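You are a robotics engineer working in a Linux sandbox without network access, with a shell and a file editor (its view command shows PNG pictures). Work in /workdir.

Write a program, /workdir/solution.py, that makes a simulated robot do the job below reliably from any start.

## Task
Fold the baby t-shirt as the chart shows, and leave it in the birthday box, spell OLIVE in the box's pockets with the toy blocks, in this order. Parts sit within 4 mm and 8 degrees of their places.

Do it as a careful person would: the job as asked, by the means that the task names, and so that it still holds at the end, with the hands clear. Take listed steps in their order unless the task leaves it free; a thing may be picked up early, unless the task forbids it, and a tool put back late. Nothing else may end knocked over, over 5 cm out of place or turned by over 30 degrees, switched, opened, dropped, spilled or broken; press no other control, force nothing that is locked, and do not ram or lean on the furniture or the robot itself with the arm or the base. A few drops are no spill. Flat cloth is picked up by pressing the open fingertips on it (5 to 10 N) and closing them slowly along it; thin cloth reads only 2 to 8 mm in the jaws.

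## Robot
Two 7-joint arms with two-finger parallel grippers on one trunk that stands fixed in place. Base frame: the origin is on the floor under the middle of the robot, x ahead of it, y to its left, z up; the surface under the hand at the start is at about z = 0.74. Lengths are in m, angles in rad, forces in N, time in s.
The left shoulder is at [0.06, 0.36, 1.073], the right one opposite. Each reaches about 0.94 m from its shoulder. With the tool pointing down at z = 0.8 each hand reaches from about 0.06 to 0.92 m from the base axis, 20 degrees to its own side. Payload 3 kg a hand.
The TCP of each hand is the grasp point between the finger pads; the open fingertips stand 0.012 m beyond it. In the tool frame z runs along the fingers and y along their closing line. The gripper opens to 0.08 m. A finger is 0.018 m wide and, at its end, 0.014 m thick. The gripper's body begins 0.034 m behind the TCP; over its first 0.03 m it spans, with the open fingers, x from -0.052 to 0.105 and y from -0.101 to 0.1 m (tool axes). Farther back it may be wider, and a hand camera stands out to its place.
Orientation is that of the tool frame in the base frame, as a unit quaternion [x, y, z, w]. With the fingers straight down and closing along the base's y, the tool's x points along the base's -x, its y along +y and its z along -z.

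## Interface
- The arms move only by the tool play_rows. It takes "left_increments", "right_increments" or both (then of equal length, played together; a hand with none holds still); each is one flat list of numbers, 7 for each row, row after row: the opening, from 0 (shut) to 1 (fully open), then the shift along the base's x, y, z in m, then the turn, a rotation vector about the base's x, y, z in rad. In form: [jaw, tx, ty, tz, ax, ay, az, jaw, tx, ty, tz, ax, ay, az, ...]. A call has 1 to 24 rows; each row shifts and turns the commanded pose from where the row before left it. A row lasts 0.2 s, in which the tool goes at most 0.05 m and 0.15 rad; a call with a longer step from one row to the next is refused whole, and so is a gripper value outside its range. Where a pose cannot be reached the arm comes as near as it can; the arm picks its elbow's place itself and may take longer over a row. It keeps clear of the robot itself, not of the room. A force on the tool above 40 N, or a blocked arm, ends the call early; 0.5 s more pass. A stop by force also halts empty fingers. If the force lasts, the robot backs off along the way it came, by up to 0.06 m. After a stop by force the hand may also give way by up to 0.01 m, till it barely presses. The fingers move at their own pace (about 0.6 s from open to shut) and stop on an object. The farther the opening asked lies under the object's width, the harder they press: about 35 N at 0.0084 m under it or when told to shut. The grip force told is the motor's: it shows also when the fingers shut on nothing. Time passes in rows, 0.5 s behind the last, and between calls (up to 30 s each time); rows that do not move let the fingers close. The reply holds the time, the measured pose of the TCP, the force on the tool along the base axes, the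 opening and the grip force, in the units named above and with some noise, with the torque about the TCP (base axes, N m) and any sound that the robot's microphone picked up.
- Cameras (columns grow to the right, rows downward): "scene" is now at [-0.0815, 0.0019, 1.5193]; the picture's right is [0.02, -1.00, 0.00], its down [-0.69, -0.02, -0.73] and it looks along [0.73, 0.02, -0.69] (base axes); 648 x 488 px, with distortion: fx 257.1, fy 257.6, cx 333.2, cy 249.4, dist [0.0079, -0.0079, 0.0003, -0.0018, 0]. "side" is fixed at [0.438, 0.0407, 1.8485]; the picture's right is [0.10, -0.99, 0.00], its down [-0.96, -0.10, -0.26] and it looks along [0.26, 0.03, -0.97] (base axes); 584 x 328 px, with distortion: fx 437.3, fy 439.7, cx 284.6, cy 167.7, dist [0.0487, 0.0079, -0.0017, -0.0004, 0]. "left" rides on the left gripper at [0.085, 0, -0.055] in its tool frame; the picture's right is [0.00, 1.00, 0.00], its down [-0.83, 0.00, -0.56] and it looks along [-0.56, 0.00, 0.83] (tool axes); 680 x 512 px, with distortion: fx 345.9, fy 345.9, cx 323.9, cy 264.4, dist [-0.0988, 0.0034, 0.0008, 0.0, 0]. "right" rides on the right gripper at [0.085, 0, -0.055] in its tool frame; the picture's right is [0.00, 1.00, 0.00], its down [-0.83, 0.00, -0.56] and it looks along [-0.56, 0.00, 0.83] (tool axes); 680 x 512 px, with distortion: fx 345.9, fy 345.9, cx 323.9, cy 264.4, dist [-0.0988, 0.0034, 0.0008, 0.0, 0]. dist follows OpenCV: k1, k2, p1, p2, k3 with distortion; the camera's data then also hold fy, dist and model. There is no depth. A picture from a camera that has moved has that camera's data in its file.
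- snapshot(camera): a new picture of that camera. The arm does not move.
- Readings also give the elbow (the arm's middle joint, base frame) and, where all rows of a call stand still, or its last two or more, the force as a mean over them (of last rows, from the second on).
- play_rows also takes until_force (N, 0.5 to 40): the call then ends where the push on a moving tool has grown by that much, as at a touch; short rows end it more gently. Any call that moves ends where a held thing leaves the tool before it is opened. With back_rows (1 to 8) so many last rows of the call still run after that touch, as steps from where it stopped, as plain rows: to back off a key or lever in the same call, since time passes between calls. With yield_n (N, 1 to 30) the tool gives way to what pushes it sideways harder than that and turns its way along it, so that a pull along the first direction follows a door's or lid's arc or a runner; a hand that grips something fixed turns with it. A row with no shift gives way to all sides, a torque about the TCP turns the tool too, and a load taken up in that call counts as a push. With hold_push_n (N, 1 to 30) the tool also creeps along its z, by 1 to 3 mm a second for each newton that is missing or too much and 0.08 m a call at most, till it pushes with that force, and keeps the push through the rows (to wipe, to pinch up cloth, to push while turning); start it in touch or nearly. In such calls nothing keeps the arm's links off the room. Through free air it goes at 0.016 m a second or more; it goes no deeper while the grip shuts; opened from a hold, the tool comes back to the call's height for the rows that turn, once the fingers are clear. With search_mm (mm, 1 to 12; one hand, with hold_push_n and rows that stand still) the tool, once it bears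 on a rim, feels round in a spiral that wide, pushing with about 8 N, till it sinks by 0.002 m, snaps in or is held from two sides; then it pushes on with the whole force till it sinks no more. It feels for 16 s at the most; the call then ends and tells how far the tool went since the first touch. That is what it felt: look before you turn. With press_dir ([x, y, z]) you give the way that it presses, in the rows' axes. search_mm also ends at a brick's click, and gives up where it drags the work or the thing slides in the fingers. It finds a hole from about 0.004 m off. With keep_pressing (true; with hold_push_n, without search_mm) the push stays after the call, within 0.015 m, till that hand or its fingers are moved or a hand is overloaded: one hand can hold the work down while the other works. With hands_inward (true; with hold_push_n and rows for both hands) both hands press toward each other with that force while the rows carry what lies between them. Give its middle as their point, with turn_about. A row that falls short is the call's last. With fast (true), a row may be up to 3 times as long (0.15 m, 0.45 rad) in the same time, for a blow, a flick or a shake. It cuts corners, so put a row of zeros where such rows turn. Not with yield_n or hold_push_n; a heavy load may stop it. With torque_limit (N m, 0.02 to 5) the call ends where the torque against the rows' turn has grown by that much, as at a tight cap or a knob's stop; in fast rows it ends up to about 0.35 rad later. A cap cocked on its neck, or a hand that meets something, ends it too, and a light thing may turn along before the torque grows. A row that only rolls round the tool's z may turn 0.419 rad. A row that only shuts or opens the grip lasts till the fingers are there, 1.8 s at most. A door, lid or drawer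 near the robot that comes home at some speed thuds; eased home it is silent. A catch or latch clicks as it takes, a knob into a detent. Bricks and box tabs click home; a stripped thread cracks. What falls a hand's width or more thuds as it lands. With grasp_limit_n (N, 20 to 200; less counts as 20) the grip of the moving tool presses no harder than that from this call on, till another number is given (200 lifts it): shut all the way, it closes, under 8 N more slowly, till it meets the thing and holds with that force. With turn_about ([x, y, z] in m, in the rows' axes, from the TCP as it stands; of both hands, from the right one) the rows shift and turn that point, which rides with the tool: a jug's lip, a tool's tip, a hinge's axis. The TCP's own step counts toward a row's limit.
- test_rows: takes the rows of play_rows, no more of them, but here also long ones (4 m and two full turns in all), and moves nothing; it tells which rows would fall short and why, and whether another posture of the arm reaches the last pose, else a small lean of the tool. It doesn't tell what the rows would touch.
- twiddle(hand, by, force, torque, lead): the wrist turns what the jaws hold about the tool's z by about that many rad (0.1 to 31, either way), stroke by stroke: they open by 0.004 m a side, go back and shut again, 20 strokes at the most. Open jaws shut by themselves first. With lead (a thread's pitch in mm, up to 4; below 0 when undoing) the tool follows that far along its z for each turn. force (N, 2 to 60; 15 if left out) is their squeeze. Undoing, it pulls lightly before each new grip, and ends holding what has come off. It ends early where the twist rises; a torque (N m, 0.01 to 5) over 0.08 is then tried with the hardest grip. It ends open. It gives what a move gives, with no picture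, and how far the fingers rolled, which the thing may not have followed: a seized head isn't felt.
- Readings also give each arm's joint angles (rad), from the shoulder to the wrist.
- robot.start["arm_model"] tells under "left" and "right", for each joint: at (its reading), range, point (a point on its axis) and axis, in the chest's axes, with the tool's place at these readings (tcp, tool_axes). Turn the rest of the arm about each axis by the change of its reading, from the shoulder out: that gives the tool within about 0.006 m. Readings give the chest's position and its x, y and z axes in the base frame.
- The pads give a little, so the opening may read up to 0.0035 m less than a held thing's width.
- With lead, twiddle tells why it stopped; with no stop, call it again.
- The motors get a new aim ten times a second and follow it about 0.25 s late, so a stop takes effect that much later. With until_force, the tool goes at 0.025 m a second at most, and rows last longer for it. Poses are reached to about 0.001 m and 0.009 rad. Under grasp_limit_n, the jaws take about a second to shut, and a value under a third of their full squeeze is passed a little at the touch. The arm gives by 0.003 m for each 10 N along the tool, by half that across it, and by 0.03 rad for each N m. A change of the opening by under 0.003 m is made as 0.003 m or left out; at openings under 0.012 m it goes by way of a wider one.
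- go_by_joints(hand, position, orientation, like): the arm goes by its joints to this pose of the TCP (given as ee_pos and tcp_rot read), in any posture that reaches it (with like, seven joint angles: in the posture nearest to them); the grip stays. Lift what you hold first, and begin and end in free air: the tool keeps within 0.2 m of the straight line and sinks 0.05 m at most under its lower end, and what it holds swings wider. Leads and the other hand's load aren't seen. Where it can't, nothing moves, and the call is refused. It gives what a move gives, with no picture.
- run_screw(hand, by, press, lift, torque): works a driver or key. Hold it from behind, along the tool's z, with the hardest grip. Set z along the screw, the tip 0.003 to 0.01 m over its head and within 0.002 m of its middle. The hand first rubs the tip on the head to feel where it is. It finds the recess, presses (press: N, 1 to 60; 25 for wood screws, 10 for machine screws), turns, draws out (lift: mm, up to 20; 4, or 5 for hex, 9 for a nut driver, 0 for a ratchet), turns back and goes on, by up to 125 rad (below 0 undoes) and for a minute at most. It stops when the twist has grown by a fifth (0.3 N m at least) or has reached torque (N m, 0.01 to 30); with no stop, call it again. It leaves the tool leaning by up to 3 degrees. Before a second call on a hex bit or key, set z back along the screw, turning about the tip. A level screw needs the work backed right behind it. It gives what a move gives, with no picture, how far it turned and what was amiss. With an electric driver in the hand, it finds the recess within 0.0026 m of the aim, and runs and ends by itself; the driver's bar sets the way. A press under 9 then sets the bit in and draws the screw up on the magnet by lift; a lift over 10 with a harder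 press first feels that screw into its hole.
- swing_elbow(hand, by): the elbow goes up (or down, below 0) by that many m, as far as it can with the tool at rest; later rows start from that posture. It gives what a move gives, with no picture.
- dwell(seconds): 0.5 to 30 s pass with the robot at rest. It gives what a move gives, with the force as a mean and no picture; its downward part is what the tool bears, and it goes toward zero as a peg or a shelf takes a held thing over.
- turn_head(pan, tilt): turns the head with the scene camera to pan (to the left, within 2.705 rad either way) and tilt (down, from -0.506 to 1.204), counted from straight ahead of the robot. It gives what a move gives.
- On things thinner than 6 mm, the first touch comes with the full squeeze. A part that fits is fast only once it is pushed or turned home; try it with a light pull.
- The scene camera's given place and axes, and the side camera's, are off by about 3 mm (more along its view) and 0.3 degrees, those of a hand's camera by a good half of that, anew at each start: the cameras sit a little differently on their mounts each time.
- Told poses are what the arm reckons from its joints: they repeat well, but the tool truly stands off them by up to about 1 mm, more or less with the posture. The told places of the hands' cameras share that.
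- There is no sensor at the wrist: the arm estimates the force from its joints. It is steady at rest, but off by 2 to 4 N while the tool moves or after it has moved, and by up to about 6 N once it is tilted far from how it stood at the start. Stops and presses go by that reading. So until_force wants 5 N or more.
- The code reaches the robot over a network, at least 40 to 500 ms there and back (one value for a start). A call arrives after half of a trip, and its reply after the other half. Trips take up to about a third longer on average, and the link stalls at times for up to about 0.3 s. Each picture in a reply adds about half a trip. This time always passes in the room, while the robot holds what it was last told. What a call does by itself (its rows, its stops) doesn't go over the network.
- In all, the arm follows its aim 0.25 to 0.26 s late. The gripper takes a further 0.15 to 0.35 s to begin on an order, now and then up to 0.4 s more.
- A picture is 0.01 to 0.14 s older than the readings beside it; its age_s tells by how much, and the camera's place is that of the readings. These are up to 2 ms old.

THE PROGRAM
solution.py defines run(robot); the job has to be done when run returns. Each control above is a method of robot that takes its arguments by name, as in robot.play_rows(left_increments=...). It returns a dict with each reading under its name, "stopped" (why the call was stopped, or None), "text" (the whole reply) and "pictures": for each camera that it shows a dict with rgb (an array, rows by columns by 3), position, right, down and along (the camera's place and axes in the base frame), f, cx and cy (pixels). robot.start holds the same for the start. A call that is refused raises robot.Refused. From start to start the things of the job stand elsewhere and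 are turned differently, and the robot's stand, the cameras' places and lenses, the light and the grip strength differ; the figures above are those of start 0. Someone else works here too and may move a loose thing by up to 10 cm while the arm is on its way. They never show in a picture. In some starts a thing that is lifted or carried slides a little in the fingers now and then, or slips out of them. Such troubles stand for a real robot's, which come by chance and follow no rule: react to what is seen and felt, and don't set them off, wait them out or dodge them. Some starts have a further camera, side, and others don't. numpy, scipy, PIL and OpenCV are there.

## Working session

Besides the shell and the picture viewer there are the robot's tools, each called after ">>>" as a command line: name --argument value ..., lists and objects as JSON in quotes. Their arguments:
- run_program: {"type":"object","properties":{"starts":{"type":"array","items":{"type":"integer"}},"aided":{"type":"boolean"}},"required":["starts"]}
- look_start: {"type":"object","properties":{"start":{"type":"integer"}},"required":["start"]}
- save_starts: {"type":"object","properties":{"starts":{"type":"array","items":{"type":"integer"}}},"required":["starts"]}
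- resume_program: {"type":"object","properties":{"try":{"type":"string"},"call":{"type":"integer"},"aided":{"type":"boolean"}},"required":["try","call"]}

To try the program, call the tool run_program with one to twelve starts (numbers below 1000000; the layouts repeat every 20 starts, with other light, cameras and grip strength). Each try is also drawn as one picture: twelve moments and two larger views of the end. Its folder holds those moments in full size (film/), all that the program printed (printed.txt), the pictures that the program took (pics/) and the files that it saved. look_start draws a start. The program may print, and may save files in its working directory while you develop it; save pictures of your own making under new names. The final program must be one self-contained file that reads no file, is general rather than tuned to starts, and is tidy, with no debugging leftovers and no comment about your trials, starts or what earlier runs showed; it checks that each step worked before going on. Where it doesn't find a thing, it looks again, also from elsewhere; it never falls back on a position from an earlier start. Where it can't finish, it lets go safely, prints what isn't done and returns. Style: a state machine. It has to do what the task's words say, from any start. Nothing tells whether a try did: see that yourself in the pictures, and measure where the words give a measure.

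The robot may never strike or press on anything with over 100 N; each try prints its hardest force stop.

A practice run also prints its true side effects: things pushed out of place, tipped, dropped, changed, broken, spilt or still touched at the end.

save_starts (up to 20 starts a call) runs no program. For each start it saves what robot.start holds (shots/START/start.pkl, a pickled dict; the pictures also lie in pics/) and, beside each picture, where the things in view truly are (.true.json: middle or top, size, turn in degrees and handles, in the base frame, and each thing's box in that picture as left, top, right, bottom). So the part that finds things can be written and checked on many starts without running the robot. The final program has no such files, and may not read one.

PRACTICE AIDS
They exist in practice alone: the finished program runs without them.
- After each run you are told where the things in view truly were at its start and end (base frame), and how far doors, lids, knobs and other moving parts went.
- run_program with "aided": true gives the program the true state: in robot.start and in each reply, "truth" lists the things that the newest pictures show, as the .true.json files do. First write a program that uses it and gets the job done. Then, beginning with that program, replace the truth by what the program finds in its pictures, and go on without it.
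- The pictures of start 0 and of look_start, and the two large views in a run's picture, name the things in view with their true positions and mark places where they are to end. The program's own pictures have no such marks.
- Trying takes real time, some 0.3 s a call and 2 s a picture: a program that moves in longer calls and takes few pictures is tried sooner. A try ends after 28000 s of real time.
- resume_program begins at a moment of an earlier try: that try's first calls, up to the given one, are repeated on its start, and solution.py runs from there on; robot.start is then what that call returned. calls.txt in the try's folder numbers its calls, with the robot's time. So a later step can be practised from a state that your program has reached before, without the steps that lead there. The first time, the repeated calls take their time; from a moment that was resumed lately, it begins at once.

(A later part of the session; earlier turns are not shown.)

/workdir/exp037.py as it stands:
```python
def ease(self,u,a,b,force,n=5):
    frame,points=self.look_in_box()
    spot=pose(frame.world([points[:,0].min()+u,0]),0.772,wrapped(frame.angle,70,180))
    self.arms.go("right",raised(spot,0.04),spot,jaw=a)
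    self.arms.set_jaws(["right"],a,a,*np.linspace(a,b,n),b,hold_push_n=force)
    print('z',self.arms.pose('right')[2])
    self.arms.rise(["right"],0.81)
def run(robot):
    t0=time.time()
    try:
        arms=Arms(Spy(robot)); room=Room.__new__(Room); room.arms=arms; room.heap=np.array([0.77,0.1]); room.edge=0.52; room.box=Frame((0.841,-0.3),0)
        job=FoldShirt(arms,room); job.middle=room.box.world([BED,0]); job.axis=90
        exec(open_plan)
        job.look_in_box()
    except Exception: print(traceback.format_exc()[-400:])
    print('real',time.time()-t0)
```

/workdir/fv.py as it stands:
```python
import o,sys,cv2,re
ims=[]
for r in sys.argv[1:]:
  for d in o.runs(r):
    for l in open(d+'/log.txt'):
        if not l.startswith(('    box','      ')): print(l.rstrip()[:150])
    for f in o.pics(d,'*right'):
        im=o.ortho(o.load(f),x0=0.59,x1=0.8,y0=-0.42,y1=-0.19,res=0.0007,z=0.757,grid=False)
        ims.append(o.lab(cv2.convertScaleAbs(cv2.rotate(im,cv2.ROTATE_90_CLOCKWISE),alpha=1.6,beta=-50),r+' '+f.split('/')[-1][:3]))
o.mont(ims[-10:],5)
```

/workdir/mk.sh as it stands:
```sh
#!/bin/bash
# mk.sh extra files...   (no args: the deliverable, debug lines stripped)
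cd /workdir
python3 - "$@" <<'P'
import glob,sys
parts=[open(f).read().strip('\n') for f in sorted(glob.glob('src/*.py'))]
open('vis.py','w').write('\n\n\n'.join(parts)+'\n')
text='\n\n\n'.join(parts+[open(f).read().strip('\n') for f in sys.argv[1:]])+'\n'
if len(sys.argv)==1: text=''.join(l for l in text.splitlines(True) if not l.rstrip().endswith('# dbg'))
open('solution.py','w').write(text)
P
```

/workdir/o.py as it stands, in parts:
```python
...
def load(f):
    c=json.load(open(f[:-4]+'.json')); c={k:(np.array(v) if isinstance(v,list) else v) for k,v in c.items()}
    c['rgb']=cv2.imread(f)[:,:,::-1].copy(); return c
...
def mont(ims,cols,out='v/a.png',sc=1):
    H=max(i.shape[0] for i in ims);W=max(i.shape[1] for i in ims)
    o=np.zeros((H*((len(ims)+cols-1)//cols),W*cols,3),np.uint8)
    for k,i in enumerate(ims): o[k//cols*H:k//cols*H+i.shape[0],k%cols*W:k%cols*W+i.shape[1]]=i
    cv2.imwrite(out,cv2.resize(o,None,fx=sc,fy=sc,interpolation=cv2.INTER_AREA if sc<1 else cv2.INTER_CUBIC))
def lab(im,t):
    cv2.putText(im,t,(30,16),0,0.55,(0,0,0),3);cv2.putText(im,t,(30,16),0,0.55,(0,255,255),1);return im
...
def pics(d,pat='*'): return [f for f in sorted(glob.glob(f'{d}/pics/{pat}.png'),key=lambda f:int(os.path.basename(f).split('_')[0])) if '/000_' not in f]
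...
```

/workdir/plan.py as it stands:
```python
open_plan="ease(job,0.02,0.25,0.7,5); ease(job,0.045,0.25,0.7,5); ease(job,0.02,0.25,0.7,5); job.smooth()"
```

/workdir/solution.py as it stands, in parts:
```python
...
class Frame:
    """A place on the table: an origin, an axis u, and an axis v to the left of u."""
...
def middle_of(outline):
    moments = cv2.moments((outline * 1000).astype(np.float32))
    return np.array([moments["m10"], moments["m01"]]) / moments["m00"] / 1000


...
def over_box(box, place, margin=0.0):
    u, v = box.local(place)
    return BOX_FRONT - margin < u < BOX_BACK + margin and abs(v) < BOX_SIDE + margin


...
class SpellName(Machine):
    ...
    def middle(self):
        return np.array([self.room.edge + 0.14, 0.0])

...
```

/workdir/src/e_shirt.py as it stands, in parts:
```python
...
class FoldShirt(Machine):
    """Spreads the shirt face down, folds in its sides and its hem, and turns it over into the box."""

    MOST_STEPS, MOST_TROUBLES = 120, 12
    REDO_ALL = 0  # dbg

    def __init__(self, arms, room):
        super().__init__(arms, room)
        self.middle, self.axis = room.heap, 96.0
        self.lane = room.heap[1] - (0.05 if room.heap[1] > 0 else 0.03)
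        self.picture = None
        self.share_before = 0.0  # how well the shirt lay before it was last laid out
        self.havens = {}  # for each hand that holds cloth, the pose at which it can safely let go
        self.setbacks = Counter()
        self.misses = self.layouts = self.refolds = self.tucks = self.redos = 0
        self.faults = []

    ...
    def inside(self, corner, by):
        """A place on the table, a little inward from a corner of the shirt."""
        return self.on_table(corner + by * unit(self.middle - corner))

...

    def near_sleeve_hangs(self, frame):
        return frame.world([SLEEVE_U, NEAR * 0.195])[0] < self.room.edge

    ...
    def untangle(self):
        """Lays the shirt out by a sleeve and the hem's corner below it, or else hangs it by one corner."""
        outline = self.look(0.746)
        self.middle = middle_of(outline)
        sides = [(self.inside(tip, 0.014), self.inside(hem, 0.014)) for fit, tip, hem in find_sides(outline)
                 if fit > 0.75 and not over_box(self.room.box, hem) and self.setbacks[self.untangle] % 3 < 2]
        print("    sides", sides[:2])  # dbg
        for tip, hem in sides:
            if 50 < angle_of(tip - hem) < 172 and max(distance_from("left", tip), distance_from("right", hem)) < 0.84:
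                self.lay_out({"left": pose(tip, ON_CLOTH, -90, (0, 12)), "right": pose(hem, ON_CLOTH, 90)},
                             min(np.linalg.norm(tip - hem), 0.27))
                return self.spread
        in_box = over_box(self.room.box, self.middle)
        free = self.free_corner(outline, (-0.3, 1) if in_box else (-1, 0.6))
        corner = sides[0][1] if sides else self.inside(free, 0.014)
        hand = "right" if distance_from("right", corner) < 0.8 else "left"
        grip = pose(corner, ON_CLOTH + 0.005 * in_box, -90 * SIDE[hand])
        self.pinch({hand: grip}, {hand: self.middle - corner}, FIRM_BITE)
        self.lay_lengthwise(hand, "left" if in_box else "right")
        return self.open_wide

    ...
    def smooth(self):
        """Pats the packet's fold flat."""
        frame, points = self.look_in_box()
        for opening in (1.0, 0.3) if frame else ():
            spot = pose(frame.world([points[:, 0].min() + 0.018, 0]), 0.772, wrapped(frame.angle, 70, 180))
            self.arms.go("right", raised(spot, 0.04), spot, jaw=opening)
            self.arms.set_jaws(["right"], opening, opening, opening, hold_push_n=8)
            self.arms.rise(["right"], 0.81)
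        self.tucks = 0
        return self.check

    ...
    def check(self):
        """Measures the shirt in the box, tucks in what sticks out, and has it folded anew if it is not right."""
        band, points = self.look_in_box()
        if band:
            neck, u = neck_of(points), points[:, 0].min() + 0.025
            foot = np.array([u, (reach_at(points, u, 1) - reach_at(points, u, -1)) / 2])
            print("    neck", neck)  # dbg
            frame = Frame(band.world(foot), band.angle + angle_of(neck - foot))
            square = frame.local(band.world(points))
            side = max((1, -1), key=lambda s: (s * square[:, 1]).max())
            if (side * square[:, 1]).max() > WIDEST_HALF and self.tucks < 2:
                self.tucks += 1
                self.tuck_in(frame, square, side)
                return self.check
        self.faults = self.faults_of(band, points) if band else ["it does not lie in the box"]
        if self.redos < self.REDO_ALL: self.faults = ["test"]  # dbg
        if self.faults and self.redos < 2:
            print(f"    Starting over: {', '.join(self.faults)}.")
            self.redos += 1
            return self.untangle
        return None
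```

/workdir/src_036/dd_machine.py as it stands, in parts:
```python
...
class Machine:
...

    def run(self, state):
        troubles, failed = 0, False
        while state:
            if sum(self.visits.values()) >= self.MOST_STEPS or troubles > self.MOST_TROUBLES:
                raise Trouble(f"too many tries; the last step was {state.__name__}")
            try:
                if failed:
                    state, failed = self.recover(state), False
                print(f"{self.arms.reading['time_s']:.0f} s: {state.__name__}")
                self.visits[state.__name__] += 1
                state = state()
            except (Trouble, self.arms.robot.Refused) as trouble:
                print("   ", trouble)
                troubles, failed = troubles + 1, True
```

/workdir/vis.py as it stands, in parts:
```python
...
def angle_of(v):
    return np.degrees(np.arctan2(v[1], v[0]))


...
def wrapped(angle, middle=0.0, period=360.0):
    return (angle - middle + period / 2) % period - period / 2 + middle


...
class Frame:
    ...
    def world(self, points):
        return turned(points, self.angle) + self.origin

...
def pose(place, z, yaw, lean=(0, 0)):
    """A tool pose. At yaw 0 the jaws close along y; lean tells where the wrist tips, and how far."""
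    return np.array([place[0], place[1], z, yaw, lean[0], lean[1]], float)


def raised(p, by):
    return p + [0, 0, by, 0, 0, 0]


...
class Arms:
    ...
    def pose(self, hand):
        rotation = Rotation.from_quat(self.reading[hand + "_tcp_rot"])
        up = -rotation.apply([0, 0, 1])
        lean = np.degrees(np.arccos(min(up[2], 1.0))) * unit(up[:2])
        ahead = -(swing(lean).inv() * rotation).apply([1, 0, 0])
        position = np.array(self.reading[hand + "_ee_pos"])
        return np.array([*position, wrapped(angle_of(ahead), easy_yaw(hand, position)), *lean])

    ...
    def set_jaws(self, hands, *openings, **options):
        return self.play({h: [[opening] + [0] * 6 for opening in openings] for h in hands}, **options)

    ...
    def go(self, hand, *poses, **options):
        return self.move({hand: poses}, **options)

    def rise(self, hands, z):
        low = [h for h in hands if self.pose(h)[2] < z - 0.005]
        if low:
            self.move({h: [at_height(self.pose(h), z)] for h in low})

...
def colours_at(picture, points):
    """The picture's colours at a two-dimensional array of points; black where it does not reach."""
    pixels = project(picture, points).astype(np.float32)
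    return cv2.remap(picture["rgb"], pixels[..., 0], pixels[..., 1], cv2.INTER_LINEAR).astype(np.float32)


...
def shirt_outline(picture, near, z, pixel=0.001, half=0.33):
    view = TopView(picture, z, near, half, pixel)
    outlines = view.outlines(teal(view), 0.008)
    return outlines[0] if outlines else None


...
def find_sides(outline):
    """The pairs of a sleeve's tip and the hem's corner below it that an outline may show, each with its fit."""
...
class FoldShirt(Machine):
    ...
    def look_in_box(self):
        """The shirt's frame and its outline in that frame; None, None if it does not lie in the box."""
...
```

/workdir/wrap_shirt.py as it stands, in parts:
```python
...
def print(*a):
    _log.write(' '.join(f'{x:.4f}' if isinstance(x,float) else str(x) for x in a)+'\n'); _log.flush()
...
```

View /workdir/v/a.png

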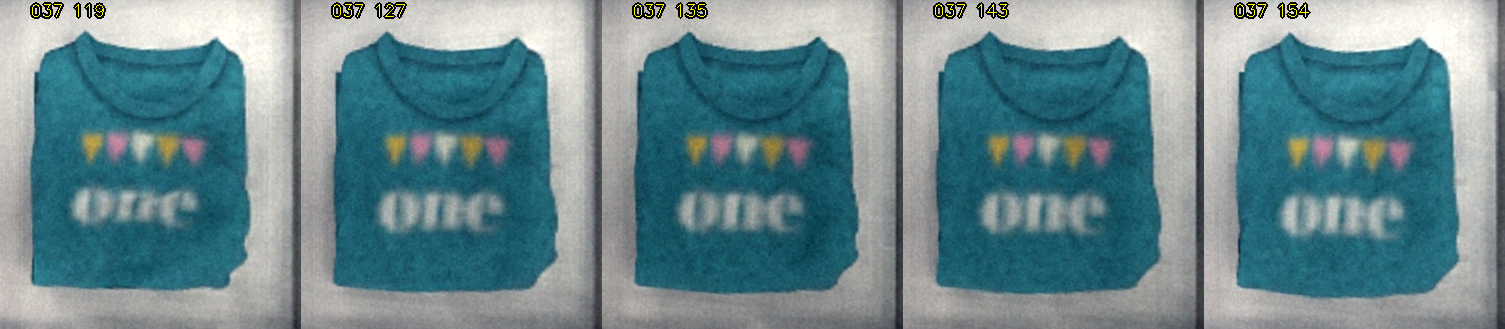

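```bash
cd /workdir && python3 pl.py 033 | grep -o " t[0-9]*\| B[0-9]*\|^[0-9].*" | tr '\n' ' ' | sed 's/ B[0-9]*//g' | cut -c1-900; echo; cat >> exp037.py <<'E'
def pat(self,frame,u,v,opening,force=8,along=False):
    spot=pose(frame.world([u,v]),0.772,wrapped(frame.angle+90*along,70-70*along,180))
    self.arms.go("right",raised(spot,0.04),jaw=opening)
    self.arms.set_jaws(["right"],opening)
    self.arms.go("right",spot)
    self.arms.set_jaws(["right"],opening,opening,opening,hold_push_n=force)
    print('z',self.arms.pose('right')[2])
    self.arms.rise(["right"],0.81)
def seq(job,*groups):
    for g in groups:
        frame,p=job.look_in_box(); u0=p[:,0].min()
        for u,v,op,*r in g: pat(job,frame,u0+u,v,op,*r)
E
echo 'open_plan="seq(job,[(0.018,0,1.0)],[(0.018,0,0.3)],[(0.014,0.045,0.25),(0.014,-0.045,0.25)],[(0.014,0,1.0,16),(0.014,0,0.3,16)],[(0.06,0,1.0),(0.11,0,1.0)])"' > plan.py; ./mk.sh wrap_shirt.py plan.py exp037.py
```

```text
8 1  t35  t32  t32  t31  t34  t31   t44   t32 9 0  t28  t35  t35  t37  t40  t37   t47   t35   t35   t35 10 0  t27  t27  t27  t37  t34   t41   t34   t34   t34 11 0  t34  t34  t32  t37  t33   t40   t34   t34   t34 12 1 13 0  t31  t31  t34  t35  t33   t40   t33   t33 14 0  t31  t31  t29  t45  t45   t51   t38 15 0  t39  t39  t39  t47  t41  t40   t48   t35   t37   t37 16 1  t30  t26  t26  t26  t36  t33   t42   t34   t34   t34 17 0  t38  t38  t38  t45  t42   t45   t35   t36   t36 18 0  t27  t27  t26  t40  t36   t44   t35   t35 19 0  t27  t29  t29  t28  t41  t40   t51   t39   t39 
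```

>>> resume_program --try "036_start24" --call 86 --aided true

```text
start 24: the program ran to its end; ended at 344 s after 63 calls; force stops 0; side effects: none; picture: runs/038_start24/film.png
truly, at the start (base frame, m): birthday box top [0.69, -0.3, 0.744], turned -90.0 degrees; baby t-shirt middle [0.769, 0.097, 0.761], its own corners (two of the hem, then the upper outer ends) [[0.739, 0.002, 0.742], [0.781, 0.033, 0.762], [0.884, 0.055, 0.743], [0.702, 0.171, 0.741]], the middle of its top edge [0.86, 0.099, 0.748], 27% lying open; red toy block middle [0.719, 0.331, 0.756], turned -79.0 degrees; orange toy block middle [0.581, 0.294, 0.756], turned -93.0 degrees; green toy block middle [0.908, 0.329, 0.756], turned -85.0 degrees; blue toy block middle [0.604, 0.453, 0.756], turned -32.0 degrees; purple toy block middle [0.747, 0.459, 0.756], turned -68.0 degrees
truly, at the end (base frame, m): birthday box top [0.69, -0.3, 0.744], turned -90.0 degrees; baby t-shirt middle [0.691, -0.318, 0.756], its own corners (two of the hem, then the upper outer ends) [[0.671, -0.234, 0.755], [0.718, -0.237, 0.755], [0.649, -0.322, 0.753], [0.715, -0.305, 0.756]], the middle of its top edge [0.699, -0.225, 0.751], 27% lying open; red toy block middle [0.719, 0.331, 0.756], turned -79.0 degrees; orange toy block middle [0.581, 0.294, 0.756], turned -93.0 degrees; green toy block middle [0.908, 0.329, 0.756], turned -85.0 degrees; blue toy block middle [0.604, 0.453, 0.756], turned -32.0 degrees; purple toy block middle [0.747, 0.459, 0.756], turned -68.0 degrees; birthday box middle [0.725, -0.3, 0.757], turned -90.0 degrees
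```

```bash
cd /workdir && python3 fv.py 038; grep -o "'top_z': [0-9.]*" runs/038_start24/log.txt | tr '\n' ' '
```

```text
    final [ 0.6876 -0.3069] 90.0920 length 0.1791 widths [0.146 0.146 0.149 0.149 0.151 0.149 0.147] 0.1520
z 0.7679
    final [ 0.6871 -0.3084] 89.4923 length 0.1828 widths [0.146  0.1461 0.15   0.1511 0.1521 0.15   0.141 ] 0.1524
z 0.7676
    final [ 0.6893 -0.3089] 89.5547 length 0.1829 widths [0.1451 0.1461 0.149  0.1501 0.152  0.15   0.144 ] 0.1523
z 0.7665
z 0.7661
    final [ 0.6889 -0.3098] 89.0530 length 0.1836 widths [0.1451 0.1461 0.1501 0.1511 0.1521 0.151  0.139 ] 0.1529
z 0.7641
z 0.7623
    final [ 0.6893 -0.3114] 89.7133 length 0.1849 widths [0.146 0.147 0.151 0.152 0.152 0.152 0.144] 0.1533
z 0.7686
z 0.7669
    final [ 0.689  -0.3117] 89.2374 length 0.1847 widths [0.1461 0.147  0.152  0.1531 0.1531 0.1521 0.144 ] 0.1538
real 241.0345
'top_z': 0.786 'top_z': 0.779 'top_z': 0.779 'top_z': 0.778 'top_z': 0.777 'top_z': 0.776 
```

View /workdir/v/a.png

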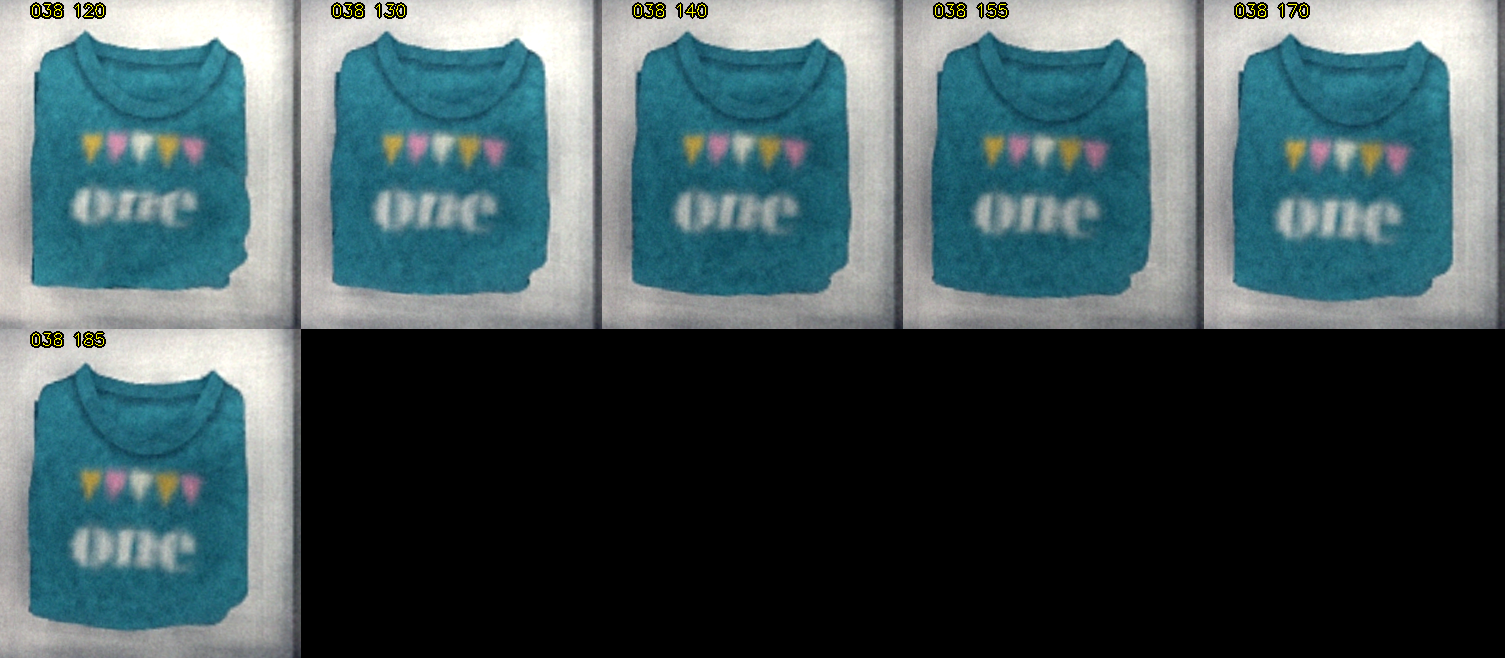

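```bash
cd /workdir && python3 - <<'P'
def sub(f,pairs):
    s=open('src/'+f).read()
    for a,b in pairs:
        assert s.count(a)==1,(f,a,s.count(a))
        s=s.replace(a,b)
    open('src/'+f,'w').write(s)
sub('e_shirt.py',[('''        """Pats the packet's fold flat."""
        frame, points = self.look_in_box()
        for opening in (1.0, 0.3) if frame else ():
            spot = pose(frame.world([points[:, 0].min() + 0.018, 0]), 0.772, wrapped(frame.angle, 70, 180))
            self.arms.go("right", raised(spot, 0.04), spot, jaw=opening)
''','''        """Pats the packet flat. The jaws come to rest above it, so that they gather no pleat."""
        frame, points = self.look_in_box()
        for from_fold, opening in ((0.018, 1.0), (0.018, 0.3), (0.06, 1.0)) if frame else ():
            spot = pose(frame.world([points[:, 0].min() + from_fold, 0]), 0.772, wrapped(frame.angle, 70, 180))
            self.arms.go("right", raised(spot, 0.04), jaw=opening)
            self.arms.set_jaws(["right"], opening)
            self.arms.go("right", spot)
''')])
P
./mk.sh; awk 'length>120 {print FNR": "$0}' solution.py; grep -n "dbg\|REDO" solution.py; python3 fake4.py "[1]" | tr '\n' ';' | sed 's/[0-9]* s: //g' | cut -c1-700; cp solution.py solution_039.py
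```

```text
open_heap;spread;turn_shirt;spread;turn_shirt;spread;draw_in;draw_in;check_strip;turn_strip;turn_strip;turn_packet;turn_packet;smooth;check;check;    The packet is 15.0 cm wide and 18.0 cm long.;survey;choose;fetch;choose;insert;choose;fetch;choose;insert;choose;fetch;choose;insert;choose;fetch;choose;insert;choose;fetch;choose;insert;choose;survey;Done.;
```

```bash
cd /workdir && cat > t15.py <<'E'
import o,sys,numpy as np,cv2,vis as S
d='runs/036_start30'; fs=[f for f in o.pics(d) if 'scene' not in f]; ims=[]; res=0.0018
for i in [21,27,31,54,56,58,59,61,63,65,67,69,71,73,76,78,80,82,84,83]:
    p=o.load(fs[i]); ol=S.shirt_outline(p,(0.7,0.05),0.746)
    X,Y=np.meshgrid(np.arange(0.93,0.47,-res),np.arange(0.31,-0.21,-res),indexing='ij')
    im=cv2.convertScaleAbs(S.colours_at(p,np.dstack([X,Y,0*X+0.746]))[:,:,::-1],alpha=1.5,beta=-40).copy()
    px=lambda q:(int((0.31-q[1])/res),int((0.93-q[0])/res))
    r=S.find_sides(ol); t=str(i)
    for k,(fit,tip,hem) in enumerate(r[:1]):
        cv2.line(im,px(tip),px(hem),(0,0,255),1); cv2.circle(im,px(tip),5,(0,0,255),-1); t+=' %d a%d'%(fit*100,S.angle_of(tip-hem))
    for k,(fit,tip,hem) in enumerate([x for x in r if np.linalg.norm(x[1]-r[0][1])+np.linalg.norm(x[2]-r[0][2])>0.08][:1]):
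        cv2.line(im,px(tip),px(hem),(255,0,255),1); cv2.circle(im,px(tip),3,(255,0,255),-1); t+=' | %d a%d'%(fit*100,S.angle_of(tip-hem))
    ims.append(o.lab(im,t))
o.mont(ims,5)
E
python3 t15.py
```

```text
(no output)
```

View /workdir/v/a.png

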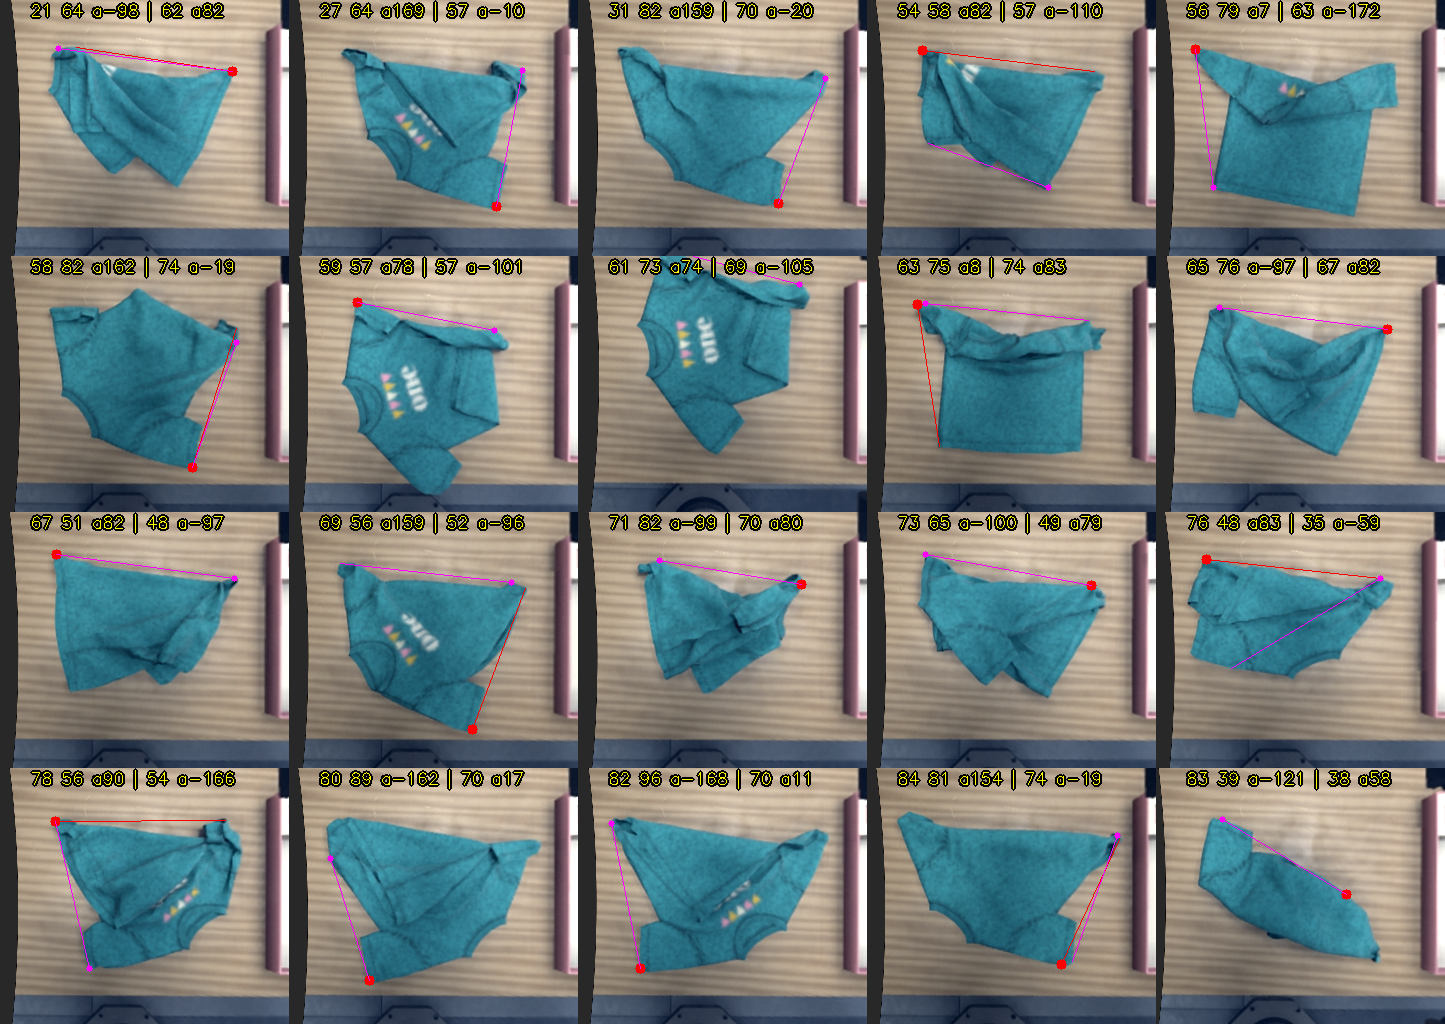

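```bash
cd /workdir && python3 - <<'P'
def sub(f,pairs):
    s=open('src/'+f).read()
    for a,b in pairs:
        assert s.count(a)==1,(f,a,s.count(a))
        s=s.replace(a,b)
    open('src/'+f,'w').write(s)
sub('e_shirt.py',[('''        sides = [(self.inside(tip, 0.014), self.inside(hem, 0.014)) for fit, tip, hem in find_sides(outline)
                 if fit > 0.75 and not over_box(self.room.box, hem) and self.setbacks[self.untangle] % 3 < 2]
''','''        sides = self.sides_at_hand(outline) if self.setbacks[self.untangle] % 3 < 2 else []
'''),
('''    def near_sleeve_hangs(self, frame):
''','''    def sides_at_hand(self, outline):
        """Grips at a sleeve's tip and the hem's corner below it. The far edge is left out: it was held last."""
        sides = []
        for fit, tip, hem in find_sides(outline):
            facing_box = 140 < angle_of(tip - hem) < 172
            near = min(tip[0], hem[0]) < self.middle[0]
            if fit > (0.55 if facing_box else 0.75) and near and not over_box(self.room.box, hem):
                sides.append((self.inside(tip, 0.014), self.inside(hem, 0.014)))
        return sides

    def near_sleeve_hangs(self, frame):
'''),
('''    REDO_ALL = 0  # dbg
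''',''),
('''        if self.redos < self.REDO_ALL: self.faults = ["test"]  # dbg
        if self.faults and self.redos < 2:
            print(f"    Starting over: {', '.join(self.faults)}.")
            self.redos += 1
''','''        if self.faults and self.steps_left() > self.MOST_STEPS / 2:
            print(f"    Starting over: {', '.join(self.faults)}.")
'''),
('self.tucks = self.redos = 0','self.tucks = 0'),
])
sub('dd_machine.py',[('''    def run(self, state):
''','''    def steps_left(self):
        return self.MOST_STEPS - sum(self.visits.values())

    def run(self, state):
'''),('if sum(self.visits.values()) >= self.MOST_STEPS or','if not self.steps_left() or')])
P
./mk.sh; awk 'length>120 {print FNR": "$0}' solution.py; grep -n "dbg\|REDO\|redos" solution.py; python3 fake4.py "[1]" | tr '\n' ';' | sed 's/[0-9]* s: //g' | cut -c1-700; cat > t16.py <<'E'
import o,numpy as np,solution as S
class R: edge=0.52; heap=np.array([0.77,0.1]); box=S.Frame((0.841,-0.3),0)
j=S.FoldShirt(None,R); fs=[f for f in o.pics('runs/036_start30') if 'scene' not in f]
for i in [21,27,31,54,56,58,59,61,63,65,67,69,71,73,76,78,80,82,84,83]:
    ol=S.shirt_outline(o.load(fs[i]),(0.7,0.05),0.746); j.middle=S.middle_of(ol)
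    print(i,[int(S.angle_of(t-h)) for t,h in j.sides_at_hand(ol)][:3],end='; ')
E
echo; python3 t16.py; cp solution.py solution_039.py
```

```text
open_heap;spread;turn_shirt;spread;turn_shirt;spread;draw_in;draw_in;check_strip;turn_strip;turn_strip;turn_packet;turn_packet;smooth;check;check;    The packet is 15.0 cm wide and 18.0 cm long.;survey;choose;fetch;choose;insert;choose;fetch;choose;insert;choose;fetch;choose;insert;choose;fetch;choose;insert;choose;fetch;choose;insert;choose;survey;Done.;

21 []; 27 [169]; 31 [159, 161]; 54 []; 56 [8]; 58 [162, 160]; 59 []; 61 []; 63 [9]; 65 []; 67 []; 69 [159]; 71 []; 73 []; 76 []; 78 []; 80 [-162]; 82 [-168, -166, -169]; 84 [154, 156, 159]; 83 []; 
```

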